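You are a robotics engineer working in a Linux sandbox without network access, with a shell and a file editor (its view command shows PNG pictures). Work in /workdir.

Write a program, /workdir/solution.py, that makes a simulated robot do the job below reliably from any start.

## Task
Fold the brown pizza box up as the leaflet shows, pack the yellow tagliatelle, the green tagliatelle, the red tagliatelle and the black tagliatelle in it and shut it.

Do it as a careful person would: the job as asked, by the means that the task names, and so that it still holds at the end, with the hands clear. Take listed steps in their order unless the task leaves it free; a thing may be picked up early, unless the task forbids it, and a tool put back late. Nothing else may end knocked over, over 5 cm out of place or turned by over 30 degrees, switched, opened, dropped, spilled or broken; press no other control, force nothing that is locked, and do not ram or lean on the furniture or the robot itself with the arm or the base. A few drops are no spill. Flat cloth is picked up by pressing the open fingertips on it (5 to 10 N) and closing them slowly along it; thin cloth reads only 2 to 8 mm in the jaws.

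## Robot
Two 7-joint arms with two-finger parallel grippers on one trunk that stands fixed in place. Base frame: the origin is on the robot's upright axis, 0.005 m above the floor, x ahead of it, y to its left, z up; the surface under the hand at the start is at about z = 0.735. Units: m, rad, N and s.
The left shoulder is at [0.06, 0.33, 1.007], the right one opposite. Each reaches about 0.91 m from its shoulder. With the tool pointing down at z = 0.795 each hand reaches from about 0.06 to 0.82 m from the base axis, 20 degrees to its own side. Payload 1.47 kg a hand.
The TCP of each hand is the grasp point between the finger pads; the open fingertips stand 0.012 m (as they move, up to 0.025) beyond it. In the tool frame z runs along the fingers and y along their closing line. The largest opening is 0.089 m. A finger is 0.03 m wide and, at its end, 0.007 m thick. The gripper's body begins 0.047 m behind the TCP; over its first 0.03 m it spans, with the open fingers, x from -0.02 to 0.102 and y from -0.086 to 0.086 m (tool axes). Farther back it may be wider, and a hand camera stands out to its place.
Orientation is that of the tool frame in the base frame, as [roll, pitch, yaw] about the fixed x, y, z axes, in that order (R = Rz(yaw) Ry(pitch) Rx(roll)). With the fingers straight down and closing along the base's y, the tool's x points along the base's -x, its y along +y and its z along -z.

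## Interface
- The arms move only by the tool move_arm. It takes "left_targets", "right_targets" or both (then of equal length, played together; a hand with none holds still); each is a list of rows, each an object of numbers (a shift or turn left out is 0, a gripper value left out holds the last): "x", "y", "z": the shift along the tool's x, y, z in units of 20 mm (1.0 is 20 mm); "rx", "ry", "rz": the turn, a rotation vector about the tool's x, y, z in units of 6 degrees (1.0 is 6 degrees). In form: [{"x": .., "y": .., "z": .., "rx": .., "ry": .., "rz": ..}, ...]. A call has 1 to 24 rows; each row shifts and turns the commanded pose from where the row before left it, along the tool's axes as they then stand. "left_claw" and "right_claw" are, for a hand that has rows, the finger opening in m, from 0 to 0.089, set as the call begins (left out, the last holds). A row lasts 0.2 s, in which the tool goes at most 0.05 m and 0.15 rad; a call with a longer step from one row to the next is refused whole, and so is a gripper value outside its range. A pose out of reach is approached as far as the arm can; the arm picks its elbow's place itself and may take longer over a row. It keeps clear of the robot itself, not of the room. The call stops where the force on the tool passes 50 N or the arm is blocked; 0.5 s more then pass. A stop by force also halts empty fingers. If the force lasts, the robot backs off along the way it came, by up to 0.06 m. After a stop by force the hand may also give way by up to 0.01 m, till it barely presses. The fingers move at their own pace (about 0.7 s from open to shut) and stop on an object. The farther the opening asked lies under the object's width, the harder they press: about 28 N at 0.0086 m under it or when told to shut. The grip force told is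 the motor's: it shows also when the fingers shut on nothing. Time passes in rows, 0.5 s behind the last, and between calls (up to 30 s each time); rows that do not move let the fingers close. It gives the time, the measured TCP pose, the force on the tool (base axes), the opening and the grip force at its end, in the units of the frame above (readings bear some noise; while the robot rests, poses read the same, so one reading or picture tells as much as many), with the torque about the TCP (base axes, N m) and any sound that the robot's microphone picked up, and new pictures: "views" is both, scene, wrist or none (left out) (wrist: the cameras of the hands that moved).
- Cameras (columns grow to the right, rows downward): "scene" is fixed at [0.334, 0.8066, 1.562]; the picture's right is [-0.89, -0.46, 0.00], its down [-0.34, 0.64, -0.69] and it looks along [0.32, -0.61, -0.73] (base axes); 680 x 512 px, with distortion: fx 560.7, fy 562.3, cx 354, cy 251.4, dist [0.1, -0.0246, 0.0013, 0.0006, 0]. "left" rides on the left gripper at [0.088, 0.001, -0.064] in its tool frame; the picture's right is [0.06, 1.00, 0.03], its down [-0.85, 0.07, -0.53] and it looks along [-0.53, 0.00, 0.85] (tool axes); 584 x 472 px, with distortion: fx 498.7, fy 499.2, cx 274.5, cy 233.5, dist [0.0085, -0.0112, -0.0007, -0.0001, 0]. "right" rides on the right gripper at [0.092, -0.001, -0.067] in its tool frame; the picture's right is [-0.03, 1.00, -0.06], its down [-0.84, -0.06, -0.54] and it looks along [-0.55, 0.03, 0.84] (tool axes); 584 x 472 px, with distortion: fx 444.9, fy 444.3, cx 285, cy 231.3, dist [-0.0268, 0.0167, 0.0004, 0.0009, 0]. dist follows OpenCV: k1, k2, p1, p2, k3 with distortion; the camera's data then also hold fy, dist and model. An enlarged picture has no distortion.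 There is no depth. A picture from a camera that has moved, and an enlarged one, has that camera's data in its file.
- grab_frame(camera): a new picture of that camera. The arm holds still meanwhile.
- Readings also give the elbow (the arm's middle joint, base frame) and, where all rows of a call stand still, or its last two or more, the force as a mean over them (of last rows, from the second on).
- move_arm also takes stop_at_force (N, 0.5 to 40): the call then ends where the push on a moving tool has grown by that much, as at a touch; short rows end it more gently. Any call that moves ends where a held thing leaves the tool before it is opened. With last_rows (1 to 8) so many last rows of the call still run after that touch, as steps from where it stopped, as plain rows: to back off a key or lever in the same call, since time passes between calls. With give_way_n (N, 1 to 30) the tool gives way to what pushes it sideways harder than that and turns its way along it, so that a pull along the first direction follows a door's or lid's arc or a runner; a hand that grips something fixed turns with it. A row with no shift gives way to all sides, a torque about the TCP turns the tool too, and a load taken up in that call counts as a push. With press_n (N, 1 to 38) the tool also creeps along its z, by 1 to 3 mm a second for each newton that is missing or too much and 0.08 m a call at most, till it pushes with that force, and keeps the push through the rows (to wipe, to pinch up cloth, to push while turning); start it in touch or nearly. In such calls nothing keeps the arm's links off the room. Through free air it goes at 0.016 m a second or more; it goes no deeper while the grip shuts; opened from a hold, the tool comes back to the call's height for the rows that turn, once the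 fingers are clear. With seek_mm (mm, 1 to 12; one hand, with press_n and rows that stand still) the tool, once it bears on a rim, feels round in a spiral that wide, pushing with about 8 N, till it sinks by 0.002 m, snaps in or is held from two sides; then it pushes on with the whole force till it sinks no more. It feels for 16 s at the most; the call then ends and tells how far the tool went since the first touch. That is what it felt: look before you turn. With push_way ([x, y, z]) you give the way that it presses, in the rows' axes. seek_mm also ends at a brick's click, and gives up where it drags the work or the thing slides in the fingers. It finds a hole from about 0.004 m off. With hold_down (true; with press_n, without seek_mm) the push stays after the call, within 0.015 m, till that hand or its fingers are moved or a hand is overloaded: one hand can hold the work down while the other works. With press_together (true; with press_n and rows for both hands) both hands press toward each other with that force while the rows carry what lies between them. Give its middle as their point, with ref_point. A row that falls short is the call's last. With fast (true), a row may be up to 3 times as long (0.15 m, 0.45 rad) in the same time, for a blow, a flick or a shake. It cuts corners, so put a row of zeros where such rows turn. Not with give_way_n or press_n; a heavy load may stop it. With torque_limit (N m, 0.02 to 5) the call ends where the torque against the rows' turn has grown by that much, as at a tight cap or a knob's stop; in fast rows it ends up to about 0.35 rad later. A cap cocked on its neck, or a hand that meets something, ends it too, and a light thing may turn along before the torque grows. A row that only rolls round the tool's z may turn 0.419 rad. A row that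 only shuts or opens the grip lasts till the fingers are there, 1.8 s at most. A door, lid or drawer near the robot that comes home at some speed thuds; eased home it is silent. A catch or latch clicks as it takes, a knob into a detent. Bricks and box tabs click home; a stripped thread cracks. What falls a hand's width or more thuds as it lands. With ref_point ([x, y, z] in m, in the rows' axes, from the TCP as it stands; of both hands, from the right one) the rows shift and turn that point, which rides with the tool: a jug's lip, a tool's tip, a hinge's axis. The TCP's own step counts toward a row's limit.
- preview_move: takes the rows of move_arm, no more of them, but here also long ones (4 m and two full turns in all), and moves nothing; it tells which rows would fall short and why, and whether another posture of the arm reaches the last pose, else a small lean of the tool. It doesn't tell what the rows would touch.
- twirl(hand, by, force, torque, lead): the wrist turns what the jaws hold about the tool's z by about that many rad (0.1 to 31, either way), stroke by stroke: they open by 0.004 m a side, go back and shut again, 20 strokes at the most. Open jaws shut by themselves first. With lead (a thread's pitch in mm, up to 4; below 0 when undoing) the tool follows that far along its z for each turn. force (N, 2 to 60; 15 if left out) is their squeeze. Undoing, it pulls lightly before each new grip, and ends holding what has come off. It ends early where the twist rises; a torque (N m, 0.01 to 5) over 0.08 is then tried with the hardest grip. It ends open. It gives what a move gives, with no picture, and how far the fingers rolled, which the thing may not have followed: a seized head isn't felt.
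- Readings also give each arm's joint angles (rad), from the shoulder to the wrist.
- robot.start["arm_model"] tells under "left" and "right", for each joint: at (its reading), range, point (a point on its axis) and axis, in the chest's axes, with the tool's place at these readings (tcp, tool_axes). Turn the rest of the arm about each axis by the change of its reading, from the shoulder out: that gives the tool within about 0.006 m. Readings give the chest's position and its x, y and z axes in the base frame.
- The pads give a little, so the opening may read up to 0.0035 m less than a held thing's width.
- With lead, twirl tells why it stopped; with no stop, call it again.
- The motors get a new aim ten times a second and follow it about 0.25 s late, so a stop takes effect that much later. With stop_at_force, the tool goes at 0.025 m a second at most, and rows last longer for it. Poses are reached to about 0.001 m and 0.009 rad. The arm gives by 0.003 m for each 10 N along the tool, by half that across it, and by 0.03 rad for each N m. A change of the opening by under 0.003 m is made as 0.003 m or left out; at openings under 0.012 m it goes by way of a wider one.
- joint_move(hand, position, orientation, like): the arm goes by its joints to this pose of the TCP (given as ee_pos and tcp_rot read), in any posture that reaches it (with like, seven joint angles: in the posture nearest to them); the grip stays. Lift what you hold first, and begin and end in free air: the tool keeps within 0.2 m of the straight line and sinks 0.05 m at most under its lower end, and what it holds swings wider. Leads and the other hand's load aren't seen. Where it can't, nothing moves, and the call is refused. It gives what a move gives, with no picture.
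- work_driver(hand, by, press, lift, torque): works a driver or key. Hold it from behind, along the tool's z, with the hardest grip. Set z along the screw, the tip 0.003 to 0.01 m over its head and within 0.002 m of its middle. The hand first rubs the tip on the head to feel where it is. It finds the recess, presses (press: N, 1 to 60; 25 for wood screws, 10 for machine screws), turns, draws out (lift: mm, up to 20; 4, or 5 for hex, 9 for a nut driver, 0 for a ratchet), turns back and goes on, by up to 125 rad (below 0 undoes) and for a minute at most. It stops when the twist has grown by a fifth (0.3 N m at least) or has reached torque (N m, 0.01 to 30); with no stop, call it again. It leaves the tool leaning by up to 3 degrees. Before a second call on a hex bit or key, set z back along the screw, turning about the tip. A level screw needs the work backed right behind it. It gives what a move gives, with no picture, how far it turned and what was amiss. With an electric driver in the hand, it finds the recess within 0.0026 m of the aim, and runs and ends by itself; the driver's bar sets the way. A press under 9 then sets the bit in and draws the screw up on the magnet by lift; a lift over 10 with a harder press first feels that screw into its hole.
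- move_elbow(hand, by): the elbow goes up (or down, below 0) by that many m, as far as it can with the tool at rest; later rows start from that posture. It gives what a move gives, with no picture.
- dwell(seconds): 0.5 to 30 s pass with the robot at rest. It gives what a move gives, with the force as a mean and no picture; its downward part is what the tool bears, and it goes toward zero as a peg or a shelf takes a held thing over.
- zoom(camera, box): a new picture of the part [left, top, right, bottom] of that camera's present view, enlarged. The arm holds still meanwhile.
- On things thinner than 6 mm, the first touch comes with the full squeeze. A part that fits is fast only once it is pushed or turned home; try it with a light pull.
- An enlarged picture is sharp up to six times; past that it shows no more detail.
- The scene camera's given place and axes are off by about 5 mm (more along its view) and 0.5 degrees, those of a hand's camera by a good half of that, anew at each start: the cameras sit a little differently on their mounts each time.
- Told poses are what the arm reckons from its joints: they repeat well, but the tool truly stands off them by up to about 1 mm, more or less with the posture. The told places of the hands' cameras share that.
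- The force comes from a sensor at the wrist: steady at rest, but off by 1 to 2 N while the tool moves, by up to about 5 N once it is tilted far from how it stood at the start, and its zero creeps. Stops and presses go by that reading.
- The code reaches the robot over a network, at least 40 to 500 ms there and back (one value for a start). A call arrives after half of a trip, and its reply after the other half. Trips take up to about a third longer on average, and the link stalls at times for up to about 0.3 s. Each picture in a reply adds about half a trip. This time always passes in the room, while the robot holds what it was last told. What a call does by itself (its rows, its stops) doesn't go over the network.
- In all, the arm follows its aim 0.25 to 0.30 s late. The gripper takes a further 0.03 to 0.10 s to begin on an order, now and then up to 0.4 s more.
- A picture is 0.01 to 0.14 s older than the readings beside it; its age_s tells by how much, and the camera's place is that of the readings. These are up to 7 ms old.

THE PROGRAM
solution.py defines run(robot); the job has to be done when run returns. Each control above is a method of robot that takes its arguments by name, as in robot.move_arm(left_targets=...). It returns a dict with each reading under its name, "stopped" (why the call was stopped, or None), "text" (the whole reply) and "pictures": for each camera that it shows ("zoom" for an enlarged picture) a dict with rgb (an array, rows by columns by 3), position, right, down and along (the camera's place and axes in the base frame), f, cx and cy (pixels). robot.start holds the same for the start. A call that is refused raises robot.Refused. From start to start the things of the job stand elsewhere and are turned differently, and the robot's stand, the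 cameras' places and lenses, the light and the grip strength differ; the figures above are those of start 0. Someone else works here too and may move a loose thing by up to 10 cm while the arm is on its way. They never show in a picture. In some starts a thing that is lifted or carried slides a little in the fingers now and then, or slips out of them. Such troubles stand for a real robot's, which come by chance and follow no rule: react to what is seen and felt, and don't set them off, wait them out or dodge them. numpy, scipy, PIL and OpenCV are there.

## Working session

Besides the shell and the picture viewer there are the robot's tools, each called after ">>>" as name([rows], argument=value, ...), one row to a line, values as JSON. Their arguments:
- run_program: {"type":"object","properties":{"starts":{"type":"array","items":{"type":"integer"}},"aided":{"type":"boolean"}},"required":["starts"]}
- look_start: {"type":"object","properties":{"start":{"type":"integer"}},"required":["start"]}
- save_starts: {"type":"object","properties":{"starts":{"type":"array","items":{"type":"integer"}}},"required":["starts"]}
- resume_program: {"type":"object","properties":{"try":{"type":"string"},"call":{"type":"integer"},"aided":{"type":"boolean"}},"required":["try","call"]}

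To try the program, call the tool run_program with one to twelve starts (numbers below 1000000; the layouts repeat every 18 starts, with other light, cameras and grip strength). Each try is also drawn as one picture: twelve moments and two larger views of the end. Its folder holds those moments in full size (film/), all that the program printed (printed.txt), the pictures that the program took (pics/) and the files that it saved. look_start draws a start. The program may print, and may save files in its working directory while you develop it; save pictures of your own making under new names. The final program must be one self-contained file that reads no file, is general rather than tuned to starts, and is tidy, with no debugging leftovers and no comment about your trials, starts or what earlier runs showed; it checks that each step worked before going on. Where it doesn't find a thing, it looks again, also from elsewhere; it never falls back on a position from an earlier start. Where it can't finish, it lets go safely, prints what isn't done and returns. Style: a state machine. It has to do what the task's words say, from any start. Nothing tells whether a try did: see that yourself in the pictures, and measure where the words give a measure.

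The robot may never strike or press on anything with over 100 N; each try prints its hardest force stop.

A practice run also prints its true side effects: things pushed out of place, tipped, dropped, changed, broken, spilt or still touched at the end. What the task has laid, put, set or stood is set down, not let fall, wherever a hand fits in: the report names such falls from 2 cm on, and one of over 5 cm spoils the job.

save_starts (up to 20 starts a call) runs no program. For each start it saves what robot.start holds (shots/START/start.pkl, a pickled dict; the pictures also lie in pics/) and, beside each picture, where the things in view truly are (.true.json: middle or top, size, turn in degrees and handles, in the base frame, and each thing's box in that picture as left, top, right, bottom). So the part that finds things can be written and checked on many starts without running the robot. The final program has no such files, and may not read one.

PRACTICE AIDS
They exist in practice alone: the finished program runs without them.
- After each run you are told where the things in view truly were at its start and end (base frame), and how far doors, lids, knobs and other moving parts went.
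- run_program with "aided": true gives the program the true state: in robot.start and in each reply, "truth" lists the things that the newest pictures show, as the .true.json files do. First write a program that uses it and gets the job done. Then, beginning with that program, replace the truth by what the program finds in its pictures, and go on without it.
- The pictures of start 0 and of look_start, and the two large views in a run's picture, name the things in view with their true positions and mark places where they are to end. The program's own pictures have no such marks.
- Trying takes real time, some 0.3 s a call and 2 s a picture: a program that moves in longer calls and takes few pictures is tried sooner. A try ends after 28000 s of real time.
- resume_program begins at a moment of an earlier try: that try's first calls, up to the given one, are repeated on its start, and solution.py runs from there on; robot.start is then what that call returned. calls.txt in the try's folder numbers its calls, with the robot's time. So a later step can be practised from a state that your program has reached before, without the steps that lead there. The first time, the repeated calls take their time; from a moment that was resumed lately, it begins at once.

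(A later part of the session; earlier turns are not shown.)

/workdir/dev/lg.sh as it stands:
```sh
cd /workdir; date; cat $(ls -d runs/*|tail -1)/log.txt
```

```bash
sh /workdir/dev/lg.sh; sed -n 1,19p /workdir/runs/012_start4/all.txt | cut -c1-150
```

```text
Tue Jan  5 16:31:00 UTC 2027
0 t38 start l(140.7 -18.5 0.0) F(1.4 -0.6 0.3) r(-0.5 -26.9 10.7) F(-9.0 -5.3 32.3) box(582 269 740)10 
[1.326, 1.234, -0.909, 1.26, 1.672, 0.801, 1.827] 572.3317996310478
1 t39 press l(139.8 -18.5 1.8) F(7.4 -1.4 -0.2) r(-0.6 -26.9 10.7) F(-9.6 -5.6 32.4) box(582 269 740)10 Rs=2 
2 t40 pried l(138.6 -18.5 5.5) F(15.0 -1.8 -0.2) r(-0.6 -26.8 10.7) F(-9.8 -5.6 32.6) box(582 269 740)11 Rs=6 
3 t41 pried l(137.6 -17.6 8.8) F(16.6 -1.9 0.0) r(-0.8 -26.5 10.7) F(-10.3 -5.7 32.5) box(581 269 740)11 Rs=10 
4 t42 pried l(136.8 -16.8 12.2) F(16.5 -1.9 0.1) r(-1.0 -26.3 10.7) F(-10.1 -5.2 32.4) box(581 269 740)11 Rs=13 
5 t43 pried l(135.5 -16.7 15.5) F(16.4 -1.0 0.7) r(-0.7 -26.2 10.7) F(-10.5 -5.4 32.7) box(581 269 740)11 Rs=17 
6 t44 pried l(134.7 -16.4 18.6) F(15.8 -0.2 1.5) r(-0.7 -26.2 10.7) F(-10.3 -5.3 32.5) box(581 269 740)11 Rs=21 
7 t45 pried l(133.0 -16.7 22.7) F(14.8 0.0 2.5) r(-0.7 -26.2 10.7) F(-10.1 -5.0 32.4) box(581 269 740)11 Rs=26 
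1 move_arm t2.9 r[12] (681 108 846) F(-0.4 0.2 -0.5) w0 q(0.7 1.3 -0.4 0.4 0.3 1.3 -2.6) box(610 265 740)29 right hand out of reach, approached as far
2 move_arm t4.1 r[2] (685 111 798) F(0.0 0.0 -0.4) w0 q(0.7 1.4 -0.4 0.4 0.3 1.2 -2.5) box(610 265 740)29 right hand out of reach, approached as far a
3 move_arm t6.7 r[10] (685 111 768) F(0.8 -0.7 2.5) w0 q(0.7 1.5 -0.4 0.3 0.3 1.2 -2.5) box(610 265 740)29 
4 move_arm t9.1 l[9] (523 462 771) F(0.5 -0.1 0.1) w0 q(1.8 -0.8 -2.0 2.1 -0.9 0.9 -2.8) box(610 266 740)29 
5 move_arm t11.8 l[10] (523 462 766) F(-2.8 0.4 6.6) w0 q(1.8 -0.8 -2.0 2.1 -1.0 0.9 -2.8) box(610 266 740)29 
6 move_arm t13.2 l[4] (535 472 766) F(-2.3 -1.3 6.6) w0 q(1.8 -0.8 -2.1 2.1 -1.0 0.9 -2.8) r[4] (654 105 768) F(2.8 0.4 4.7) w0 q(0.9 1.1 -0.4 1.0 0.3
7 move_arm t15.8 l[10] (569 486 766) F(-2.0 -0.2 6.3) w0 q(1.9 -0.9 -2.1 1.9 -1.0 1.0 -2.8) r[10] (569 97 768) F(2.9 0.5 5.5) w0 q(1.1 0.9 -0.5 1.5 0.
8 move_arm t17.2 l[4] (569 486 833) F(0.0 0.3 0.0) w0 q(1.9 -0.8 -2.0 1.9 -0.8 1.1 -2.9) box(578 266 740)11 
9 move_arm t18.7 r[4] (567 96 834) F(-0.1 -0.1 -0.7) w0 q(1.1 0.7 -0.5 1.5 0.3 0.8 -2.5) box(578 265 740)10 
10 move_arm t21.9 r[13] (567 97 834) F(0.3 -0.4 -0.2) w0 q(1.5 1.2 -1.3 1.4 1.1 1.1 2.1) box(578 265 740)10 
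11 move_arm t23.9 r[6] (577 226 775) F(0.0 -0.3 -0.2) w0 q(1.3 1.2 -0.9 1.3 1.7 0.8 1.9) box(578 265 740)10 
12 move_arm t26.5 r[10] (581 229 769) F(-9.8 -7.9 32.6) w0 q(1.3 1.2 -0.9 1.3 1.7 0.8 1.8) box(581 268 740)11 
13 move_arm t28.1 l[1] (569 486 844) F(0.0 0.0 -0.2) w0 q(1.8 -0.8 -1.9 1.9 -0.8 1.1 -2.9) box(581 268 740)11 
14 move_arm t31.4 l[13] (570 485 843) F(0.0 0.1 0.0) w0 q(2.4 -0.4 -2.6 1.9 -0.3 0.9 1.7) box(582 269 740)11 
15 move_arm t33.7 l[8] (731 276 770) F(0.2 -0.1 -0.1) w0 q(2.8 -1.1 -2.5 1.2 -0.7 1.1 2.1) box(582 269 740)10 
16 move_arm t35.6 l[5] (731 277 763) F(0.7 0.2 1.0) w0 q(2.8 -1.1 -2.5 1.2 -0.7 1.1 2.1) box(582 269 740)10 stopped in row 5 (left hand): F
17 move_arm t37.6 l[9] (724 275 763) F(1.5 -0.3 0.3) w0 q(2.8 -1.1 -2.4 1.2 -0.7 1.1 2.2) box(582 269 740)10 stopped in row 8 (left hand): F
18 move_arm t38.5 l[1] (723 275 764) F(8.4 -0.4 -0.2) w0 q(2.8 -1.0 -2.4 1.3 -0.7 1.1 2.2) box(582 269 740)10 Rs=2 
19 move_arm t39.7 l[14] (721 276 770) F(0.0 0.0 1.5) w0 q(2.8 -1.0 -2.4 1.3 -0.7 1.0 2.2) box(579 269 740)11 stops so far: 1, the hardest at 50 N stop
```

```bash
cd /workdir && ls && cat src/a_head.py src/b_arms.py
```

```text
__pycache__
dev
pics
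runs
shots
solution.py
src
start0
tmp
"""Fold the pizza box as its leaflet shows, pack the four tagliatelle nests in it and shut it.

Lengths are in millimetres and angles in degrees. The box's frame has its origin on the table under
the middle of the bottom panel, y toward the lid and z up.
"""
import cv2
import numpy as np
from scipy import ndimage
from scipy.optimize import least_squares
from scipy.spatial.transform import Rotation

X, Y, Z = np.eye(3)


class Failed(Exception):
    """A step that did not work."""


def vec(*values):
    return np.array(values, float)


def unit(v):
    return v / np.linalg.norm(v)


def cos(angle):
    return np.cos(np.radians(angle))


def sin(angle):
    return np.sin(np.radians(angle))


def bearing(x, y):
    return np.degrees(np.arctan2(y, x))


def turn(axis, angle):
    return Rotation.from_rotvec(unit(np.asarray(axis, float)) * np.radians(angle)).as_matrix()


def span(start, end, step):
    """Values from start (left out) to end, at most step apart."""
    return np.linspace(start, end, max(1, int(np.ceil(abs(end - start) / step))) + 1)[1:]


class Frame:
    """A place and heading on the table."""

    def __init__(self, origin, yaw):
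        self.origin, self.yaw, self.axes = np.array(origin, float), yaw, turn(Z, yaw)

    def world(self, points):
        return np.asarray(points, float) @ self.axes.T + self.origin

    def local(self, points):
        return (np.asarray(points, float) - self.origin) @ self.axes


# ---------------------------------------------------------------- the hands

SHOULDERS = {"left": vec(60, 330, 1007), "right": vec(60, -330, 1007)}
WRIST_REACH = 632.0
WIDE_OPEN = 89.0
TIP_THICKNESS, BACK_THICKNESS, BACK_START = 6.3, 14.0, 8.0


def finger_length(opening):
    """How far the fingertips stand beyond the TCP; they swing on links 55 mm long."""
    return np.sqrt(55.0 ** 2 - (opening / 2 - 9.0) ** 2) - 30.0


def downward(yaw, lean=0.0, toward=-X):
    """The tool pointing down, turned by yaw, with the wrist leaning toward a level direction."""
    return turn(np.cross(Z, toward), lean) @ turn(Z, yaw) @ np.diag([-1.0, 1.0, -1.0])


class Link:
    """The robot and its latest readings."""

    def __init__(self, robot):
        self.robot, self.reading = robot, robot.start
        self.heard = ""

    def move(self, **arguments):
        self.reading = self.robot.move_arm(**arguments)
        self.heard += " ".join(line for line in self.reading["text"].splitlines() if "click" in line)
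        return self.reading["stopped"]


class Hand:
    """One gripper, moved by the point between its fingertips."""

    def __init__(self, link, name):
        self.link, self.name = link, name
        self.opening = self.width
        self.loaded = False
        self.aim, self.aim_axes = self.tcp, self.axes

    def read(self, key):
        return np.array(self.link.reading[f"{self.name}_{key}"], float)

    @property
    def tcp(self):
        return self.read("ee_pos") * 1000

    @property
    def axes(self):
        return Rotation.from_euler("xyz", self.read("tcp_rot")).as_matrix()

    @property
    def width(self):
        return float(self.read("gripper_width")) * 1000

    @property
    def tip(self):
        return self.tcp + self.axes[:, 2] * finger_length(self.width)

    @property
    def aim_tip(self):
        return self.aim + self.aim_axes[:, 2] * finger_length(self.opening)

    @property
    def force(self):
        return self.read("mean force" if f"{self.name}_mean force" in self.link.reading else "force")

    def wrist_distance(self, tip, axes):
        """How far the wrist joint is from the shoulder with the shut fingertips at this pose."""
        along = axes[:, 2]
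        rest = SHOULDERS[self.name] - (tip - 272.0 * along)
        return np.hypot(rest @ along, np.linalg.norm(rest - (rest @ along) * along) - 76.0)

    def trust_reading(self, share=1.0):
        """Draws the pose that the rows start from toward the measured one; for an unloaded hand."""
        error = Rotation.from_matrix(self.aim_axes.T @ self.axes).as_rotvec()
        self.aim = self.aim + share * (self.tcp - self.aim)
        self.aim_axes = self.aim_axes @ Rotation.from_rotvec(share * error).as_matrix()
        self.loaded = False

    def rows(self, poses, step=45.0, twist=8.0):
        """The rows that lead through these (tip, axes) poses."""
        rows = []
        for tip, axes in poses:
            shift = tip - axes[:, 2] * finger_length(self.opening) - self.aim
            rotation = np.degrees(Rotation.from_matrix(self.aim_axes.T @ axes).as_rotvec())
            count = int(max(1, np.ceil(np.linalg.norm(shift) / step), np.ceil(np.linalg.norm(rotation) / twist)))
            for _ in range(count):
                values = [*(self.aim_axes.T @ shift / count / 20), *(rotation / count / 6)]
                rows.append(dict(zip(("x", "y", "z", "rx", "ry", "rz"), map(float, values))))
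                self.aim = self.aim + shift / count
                self.aim_axes = self.aim_axes @ Rotation.from_rotvec(np.radians(rotation) / count).as_matrix()
        return rows

    def play(self, rows, **options):
        for first in range(0, len(rows), 24):
            stopped = self.link.move(**{f"{self.name}_targets": rows[first:first + 24]}, **options)
            if stopped:
                self.trust_reading()
                return stopped
        return None

    def follow(self, poses, opening=None, step=45.0, rest=0, **options):
        """Moves through the poses; gives the reason if the move was stopped."""
        if opening is not None:
            self.opening = opening
            options[f"{self.name}_claw"] = opening / 1000
        return self.play(self.rows(poses, step) + [{}] * rest, **options)

    def travel(self, poses, opening=None, **options):
        """Moves through free air."""
        if self.follow(poses, opening, **options):
            raise Failed(f"the {self.name} hand was stopped on its way")
        missed = np.linalg.norm(self.tcp - self.aim)
        self.trust_reading(1.0 if self.loaded or missed > 2 else 0.5)
        return missed

    def spin(self, angle):
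        """Rolls the tool about its own axis, counterclockwise from above."""
        count = int(np.ceil(abs(angle) / 23))
        if count:
            self.aim_axes = self.aim_axes @ turn(Z, -angle)
            self.play([{"rz": -angle / count / 6}] * count)
            self.trust_reading()

    def feel(self, shift, force=3.0, step=2.0):
        """Creeps by the shift till the tool touches something; tells whether it did."""
        return bool(self.follow([(self.aim_tip + shift, self.aim_axes)], step=step, stop_at_force=force))

    def press(self, direction, force, poses=(), rest=0, **options):
        """Pushes in a direction with a force while it moves through the poses."""
        way = [float(value) for value in self.aim_axes.T @ unit(direction)]
        stopped = self.follow(poses, rest=rest, press_n=force, push_way=way, **options)
        self.loaded = True
        return stopped

    def withdraw(self, *shifts):
        """Leaves a contact by shifts, each from where the hand is aimed now."""
        self.travel([(self.aim_tip + shift, self.aim_axes) for shift in shifts], step=20.0)
```

```bash
cd /workdir && cat dev/hooks.py dev/e3.py dev/r.py dev/mk.sh dev/lg.sh; cat dev/lib0.py | head -80
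```

```text
# ================= dev hooks
import pickle
from PIL import Image
LOG=open('log.txt','w')
SH={'left side':'Ls','right side':'Rs','left front ear':'LFe','right front ear':'RFe','left back ear':'LBe','right back ear':'RBe','front wall':'F','wall top':'T','inner wall':'I','back wall':'B','lid':'Lid','left lid wing':'Lw','right lid wing':'Rw'}
def log(*a):
    LOG.write(' '.join(str(x) for x in a)+'\n');LOG.flush()
def fm(v,n=0): return '('+' '.join(f'{x:.{n}f}' for x in v)+')'
def tr(r):
    o=''
    for t in r.get('truth',[]):
        if t['name']=='brown pizza box': o+=f"box{fm(np.array(t['centre'])*1000)}{t['yaw']:.0f} "+(f"tilt{t['tilt']} " if t['tilt'] else '')
    for t in sorted(r.get('truth',[]),key=lambda t:t['name']):
        if 'now' in t and abs(t['now'])>1.4: o+=f"{SH.get(t['name'][16:],t['name'][16:])}={t['now']:.0f} "
    return o
def extra(r):
    e=[l for l in r['text'].split('\n') if not l.startswith(('t:','left_','right_','chest','left joints allow','right joints allow','stops so far'))]
    return ' '.join(x.replace('the force on the tool changed by as much as was asked','F|').split('|')[0][:170] for x in e)
CALLS=open('all.txt','w');NC=[0]
class Spy:
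    def __init__(s,robot): s._r=robot;s.start=robot.start;s.Refused=robot.Refused;s.last=robot.start
    def __getattr__(s,n):
        def f(**k):
            r=getattr(s._r,n)(**k);NC[0]+=1;s.last=r
            o=f"{NC[0]} {n} t{r.get('t')} "
            for h in('left','right'):
                if h+'_targets' in k and n=='move_arm':
                    o+=f"{h[0]}[{len(k[h+'_targets'])}] {fm(np.array(r[h+'_ee_pos'])*1000)} F{fm(r[h+'_force'],1)} w{r[h+'_gripper_width']*1000:.0f} q{fm(r[h+'_joint angles'],1)} "
                elif h+'_force' in r and np.linalg.norm(r[h+'_force'])>2: o+=f"{h[0]}F{fm(r[h+'_force'],1)} "
            CALLS.write(o+tr(r)+extra(r)+'\n');CALLS.flush()
            e=extra(r)
            if n=='move_arm' and e and not e.endswith('F') : log('   !',NC[0],e)
            return r
        return f
def note(job,tag,*hands):
    o=f"{NC[0]} t{job.link.reading['t']:.0f} {tag} "
    for h in hands: o+=f"{h.name[0]}{fm(job.box.local(h.tip),1)} F{fm(job.box.axes.T@h.force,1)} "+(f"w{h.width:.1f} " if h.width>0.5 else '')
    for h in (job.left,job.right):
        if h not in hands and np.linalg.norm(h.force)>2: o+=f"{h.name[0]}F{fm(job.box.axes.T@h.force)} "
    log(o+tr(job.link.robot.last))
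def _proj(pic,P):
    P=P-np.array(pic['position'])*1000;return np.array([P@pic['right'],P@pic['down']])/(P@pic['along'])*pic['f']+[pic['cx'],pic['cy']]
def shot(job,name,at=(0,0,30),half=190):
    rb=job.link.robot
    if not hasattr(job,'_sc'): job._sc=rb.start.get('pictures',{}).get('scene') or rb.grab_frame(camera='scene')['pictures']['scene']
    P=job.box.world(at);u=_proj(job._sc,P);w=half/np.linalg.norm(P-np.array(job._sc['position'])*1000)*job._sc['f']
    r=rb.zoom(camera='scene',box=[int(max(0,u[0]-w)),int(max(0,u[1]-w*.75)),int(min(679,u[0]+w)),int(min(511,u[1]+w*.75))])
    Image.fromarray(r['pictures']['zoom']['rgb']).save(f's{NC[0]:03d}_{name}.png')
def true_box(r,z=None):
    T={t['name']:t for t in r['truth']};b=T['brown pizza box']
    return Frame([b['centre'][0]*1000,b['centre'][1]*1000,b['foot_top_z'][0]*1000 if z is None else z],b['yaw'])
CARD=3.0
class Job:
    def __init__(s,robot):
        s.link=Link(robot);s.left=Hand(s.link,'left');s.right=Hand(s.link,'right');s.box=true_box(robot.start)
    def locate(s): s.box=true_box(s.link.robot.last,s.box.origin[2])
    def pose(s,p,axes): return s.box.world(p),s.box.axes@axes
    def yaw_of(s,hand,axes):
        a=bearing(axes[1,1]-axes[0,0],-axes[0,1]-axes[1,0])
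        return (a+35)%360-35 if hand is s.left else (a-35)%360-325
    def hover(s,hand,p,axes,height,opening=0):
        tip,A=s.pose(p,axes);top=s.box.origin[2]+height
        here=hand.aim_tip;d=s.yaw_of(hand,A)-s.yaw_of(hand,hand.aim_axes)
        up=[(vec(*here[:2],top),hand.aim_axes)] if here[2]<top-3 else []
        if abs(d)>50:
            if up: hand.travel(up);up=[]
            hand.spin(d)
        m=hand.travel(up+[(vec(*tip[:2],max(top,tip[2])),A),(tip,A)],opening)
        if m>2: hand.travel([(tip,A)])
    def reaching(s,hand,points,yaw,toward,least=0):
        for lean in range(least,50,2):
            axes=downward(yaw,lean,toward)
            if all(hand.wrist_distance(*s.pose(p,axes))<WRIST_REACH for p in points): break
        return axes
    def hold(s,hand,xy,axes,force,height=80):
        low=16*abs(axes[2,0])+TIP_THICKNESS*abs(axes[2,1])
        s.hover(hand,vec(*xy,CARD+low+5),axes,height)
        hand.press(-Z,force,rest=10,hold_down=True);note(s,'hold',hand)
    def let_go(s,hand):
        hand.withdraw(15*Z,30*Z,70*Z);note(s,'letgo',hand)
    def pry(s,hand,hinge,out,length,axes,angle,force,height=70):
        s.hover(hand,hinge+(length+TIP_THICKNESS+7)*out+5*Z,axes,height)
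        O=s.box.axes@out
        if not hand.feel(-9*Z): hand.travel([(vec(*hand.aim_tip[:2],s.box.origin[2]+0.3),hand.aim_axes)])
        note(s,'table',hand)
        ok=hand.feel(-16*O-0.3*Z,5);note(s,f'edge {ok}',hand)
        start=hand.aim_tip;A=hand.aim_axes
        hand.press(-O,force*0.7,rest=1);note(s,'press',hand)
        way=O*cos(angle/2)+Z*sin(angle/2)
        arc=lambda a:(start+length*((cos(a)-1)*O+sin(a)*Z),A)
        hand.press(-way,force,[arc(a) for a in span(0,angle,3.5)],rest=2);note(s,'pried',hand)
        way=O*cos(angle)+Z*sin(angle)
        hand.withdraw(12*way,30*way,30*way+15*O);note(s,'free',hand)
    def behind(s,a,length):
        u,n=vec(cos(a),sin(a)),vec(sin(a),-cos(a))
        if a<=90:
            c=length*u+1.5*n+vec(BACK_THICKNESS,1.5-20);c[1]=max(c[1],2.0);return c
        return (length-20+8*(a-90)/90)*u+n*(1.5+max(TIP_THICKNESS*n[0],BACK_THICKNESS*n[0]-BACK_START*n[1]))+vec(0,1.5)
    def fold(s,hand,hinge,out,length,axes,angle,rest):
        def at(a,more=0):
            c=s.behind(a,length);return s.pose(hinge+(c[0]+more)*out+c[1]*Z,axes)
        p,A=at(10,9)
        hand.travel([(p+25*Z,A),(p,A)])
        hand.follow([at(a) for a in span(5,angle,9)],rest=2);note(s,'folded',hand)
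        back=[at(a) for a in span(angle,rest,14)]
        p,A=at(rest,8)
        hand.travel(back+[(p,A),(p+50*Z,A)]);note(s,'rest',hand)
    def ear(s,hand,sx,sy,axes,angle):
        def at(e,more=0,z=32):
            d=vec(-sin(e)*sx,cos(e)*sy,0);m=vec(cos(e)*sx,sin(e)*sy,0)
            return vec(88*sx,83*sy,z)+38*d+(17+more)*m
        s.hover(hand,at(0,25),axes,85)
        hand.follow([s.pose(at(e),axes) for e in [0,*span(0,angle,12)]],step=12,rest=2);note(s,'ear',hand)
        hand.travel([s.pose(at(e),axes) for e in span(angle,60,20)]+[s.pose(at(60,0,85),axes)]);note(s,'rest',hand)
    def slide(s,goal):
        L,R=s.left,s.right
        pl,pr=vec(0,215,0),vec(0,-172,0)
        al=downward(0)
        al=s.box.axes.T@al
        ar=s.box.axes.T@downward(0,12,-X)
        s.hold(R,pr[:2],ar,6);s.hold(L,pl[:2]+[20,0],al,6)
        ll,lr=s.box.local(L.aim_tip),s.box.local(R.aim_tip)
        n=14
        fs=[Frame(s.box.origin+(goal.origin-s.box.origin)*k,s.box.yaw+(goal.yaw-s.box.yaw)*k) for k in span(0,1,1/n)]
        for part in (fs[:4],fs[4:]):
            s.link.move(left_targets=L.rows([(f.world(ll),L.aim_axes) for f in part]),right_targets=R.rows([(f.world(lr),R.aim_axes) for f in part]));note(s,'slid',L,R)
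        s.let_go(L);s.let_go(R);s.locate()
def run(robot):
    s=Job(Spy(robot));L,R=s.left,s.right
    note(s,'start',L,R);log(s.link.reading['right_joint angles'],R.wrist_distance(R.tip,R.axes))
    O=s.box.axes@X;hand=L;length=54;angle=42
    start=hand.aim_tip;A=hand.aim_axes
    hand.press(-O,11,rest=2);note(s,'press',L,R)
    way=O*cos(angle/2)+Z*sin(angle/2)
    arc=lambda a:(start+length*((cos(a)-1)*O+sin(a)*Z),A)
    for a in span(0,21,3.5):
        if hand.press(-way,16,[arc(a)],rest=1): break
        note(s,'pried',L,R)
    shot(s,'x')
cd /workdir; cat src/a_head.py src/b_arms.py dev/hooks.py dev/e3.py dev/r.py > solution.py; python3 -m py_compile solution.py; date
cd /workdir; date; cat $(ls -d runs/*|tail -1)/log.txt
import numpy as np, cv2, pickle, time
from PIL import Image
from scipy.spatial.transform import Rotation as Rot
DOWN=np.array([[-1.,0,0],[0,1,0],[0,0,-1]])
def rz(a): return Rot.from_euler('z',a,degrees=True).as_matrix()
def ry(a): return Rot.from_euler('y',a,degrees=True).as_matrix()
def rx(a): return Rot.from_euler('x',a,degrees=True).as_matrix()
def project(pic,P):
    P=np.atleast_2d(P)-pic['position']
    c=np.stack([P@pic['right'],P@pic['down'],P@pic['along']],-1)
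    x,y=c[...,0]/c[...,2],c[...,1]/c[...,2]
    if pic.get('dist') is not None:
        k1,k2,p1,p2,k3=pic['dist'];r2=x*x+y*y;k=1+k1*r2+k2*r2**2+k3*r2**3
        x,y=x*k+2*p1*x*y+p2*(r2+2*x*x),y*k+p1*(r2+2*y*y)+2*p2*x*y
    return np.stack([pic['f']*x+pic['cx'],pic.get('fy',pic['f'])*y+pic['cy']],-1)
class Arms:
    def __init__(s,robot):
        s.robot=robot;s.r=robot.start;s.cmd={};s.sync();s.n=0
        s.scene=robot.start.get('pictures',{}).get('scene') or robot.grab_frame(camera='scene')['pictures']['scene']
    def meas(s,h): return np.array(s.r[h+'_ee_pos']),Rot.from_euler('xyz',s.r[h+'_tcp_rot']).as_matrix()
    def sync(s,hs=('left','right')):
        for h in hs: s.cmd[h]=s.meas(h)
    def play(s,paths,claw={},**kw):
        n=len(next(iter(paths.values())))
        for i in range(0,n,24):
            a=dict(kw)
            for h,path in paths.items():
                p,R=s.cmd[h];rows=[]
                for q,Q in path[i:i+24]:
                    d=R.T@(q-p)/0.02;w=np.degrees(Rot.from_matrix(R.T@Q).as_rotvec())/6
                    rows.append(dict(zip(('x','y','z','rx','ry','rz'),map(float,[*d,*w]))));p,R=q,Q
                s.cmd[h]=(p,R);a[h+'_targets']=rows
                if h in claw:a[h+'_claw']=claw[h]
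            s.r=s.robot.move_arm(**a)
            if s.r['stopped']:
                s.sync(paths);return s.r
        return s.r
    def go(s,claw={},step=0.04,turn=0.14,kw={},**goal):
        n=1
        for h,(q,Q) in goal.items():
            p,R=s.cmd[h];n=max(n,int(np.ceil(np.linalg.norm(np.array(q)-p)/step)),int(np.ceil(Rot.from_matrix(R.T@Q).magnitude()/turn)))
        paths={}
        for h,(q,Q) in goal.items():
            p,R=s.cmd[h];w=Rot.from_matrix(R.T@Q).as_rotvec()
            paths[h]=[(p+(np.array(q)-p)*k/n,R@Rot.from_rotvec(w*k/n).as_matrix()) for k in range(1,n+1)]
        return s.play(paths,claw,**kw)
    def snap(s,name,P,half):
        u=project(s.scene,P)[0];d=np.linalg.norm(np.array(P)-s.scene['position']);w=half/d*s.scene['f']
        r=s.robot.zoom(camera='scene',box=[int(max(0,u[0]-w)),int(max(0,u[1]-w*.75)),int(min(679,u[0]+w)),int(min(511,u[1]+w*.75))])
        Image.fromarray(r['pictures']['zoom']['rgb']).save(name+'.png');pickle.dump(r['pictures']['zoom'],open(name+'.pkl','wb'));return r
LOG=open('log.txt','w') if __name__!='lib0' else None
def log(*a):
    LOG.write(' '.join(str(x) for x in a)+'\n');LOG.flush()
def tip_len(w):
    y=0.035465-(0.0889-w)/2
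    return 0.012-0.042039+np.sqrt(0.055**2-y*y)
SH={'left side':'Ls','right side':'Rs','left front ear':'LFe','right front ear':'RFe','left back ear':'LBe','right back ear':'RBe','front wall':'F','wall top':'T','inner wall':'I','back wall':'B','lid':'Lid','left lid wing':'Lw','right lid wing':'Rw'}
class Ex(Arms):
    def __init__(s,robot):
        super().__init__(robot);s.w={h:s.r[h+'_gripper_width'] for h in s.cmd};s.frame()
    def frame(s,r=None):
        for t in (r or s.r).get('truth',[]):
            if t['name']=='brown pizza box':
                s.o=np.array([*t['centre'][:2],getattr(s,'z0',t['foot_top_z'][0])]);s.B=rz(t['yaw'])
    def ang(s,r=None):
        o=''
        for t in (r or s.r).get('truth',[]):
            if t['name']=='brown pizza box': o+=f"box{t['centre']} {t['yaw']} t{t['tilt']} "
            if 'now' in t and abs(t['now'])>0.4: o+=f"{SH.get(t['name'][16:],t['name'][16:])}={t['now']:.0f} "
        return o
    def P(s,h,xyz,R,w=None):
        Q=s.B@R;return s.o+s.B@(np.array(xyz,float)/1000)-Q[:,2]*tip_len(s.w[h] if w is None else w),Q
    def tip(s,h):
        p,R=s.meas(h);return s.B.T@(p+R[:,2]*tip_len(s.r[h+'_gripper_width'])-s.o)*1000
    def st(s,tag,hs=('left','right')):
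        o=f"{tag} t{s.r['t']} "
        for h in hs:
            f=s.r.get(h+'_mean force',s.r[h+'_force'])
            o+=f"{h[0]}:{np.round(s.tip(h),1).tolist()} F{np.round(s.B.T@f,1).tolist()} w{s.r[h+'_gripper_width']*1000:.1f} "
        extra=[l for l in s.r['text'].split('\n') if not l.startswith(('t:','left_','right_','chest','left joints allow','right joints allow'))]
```

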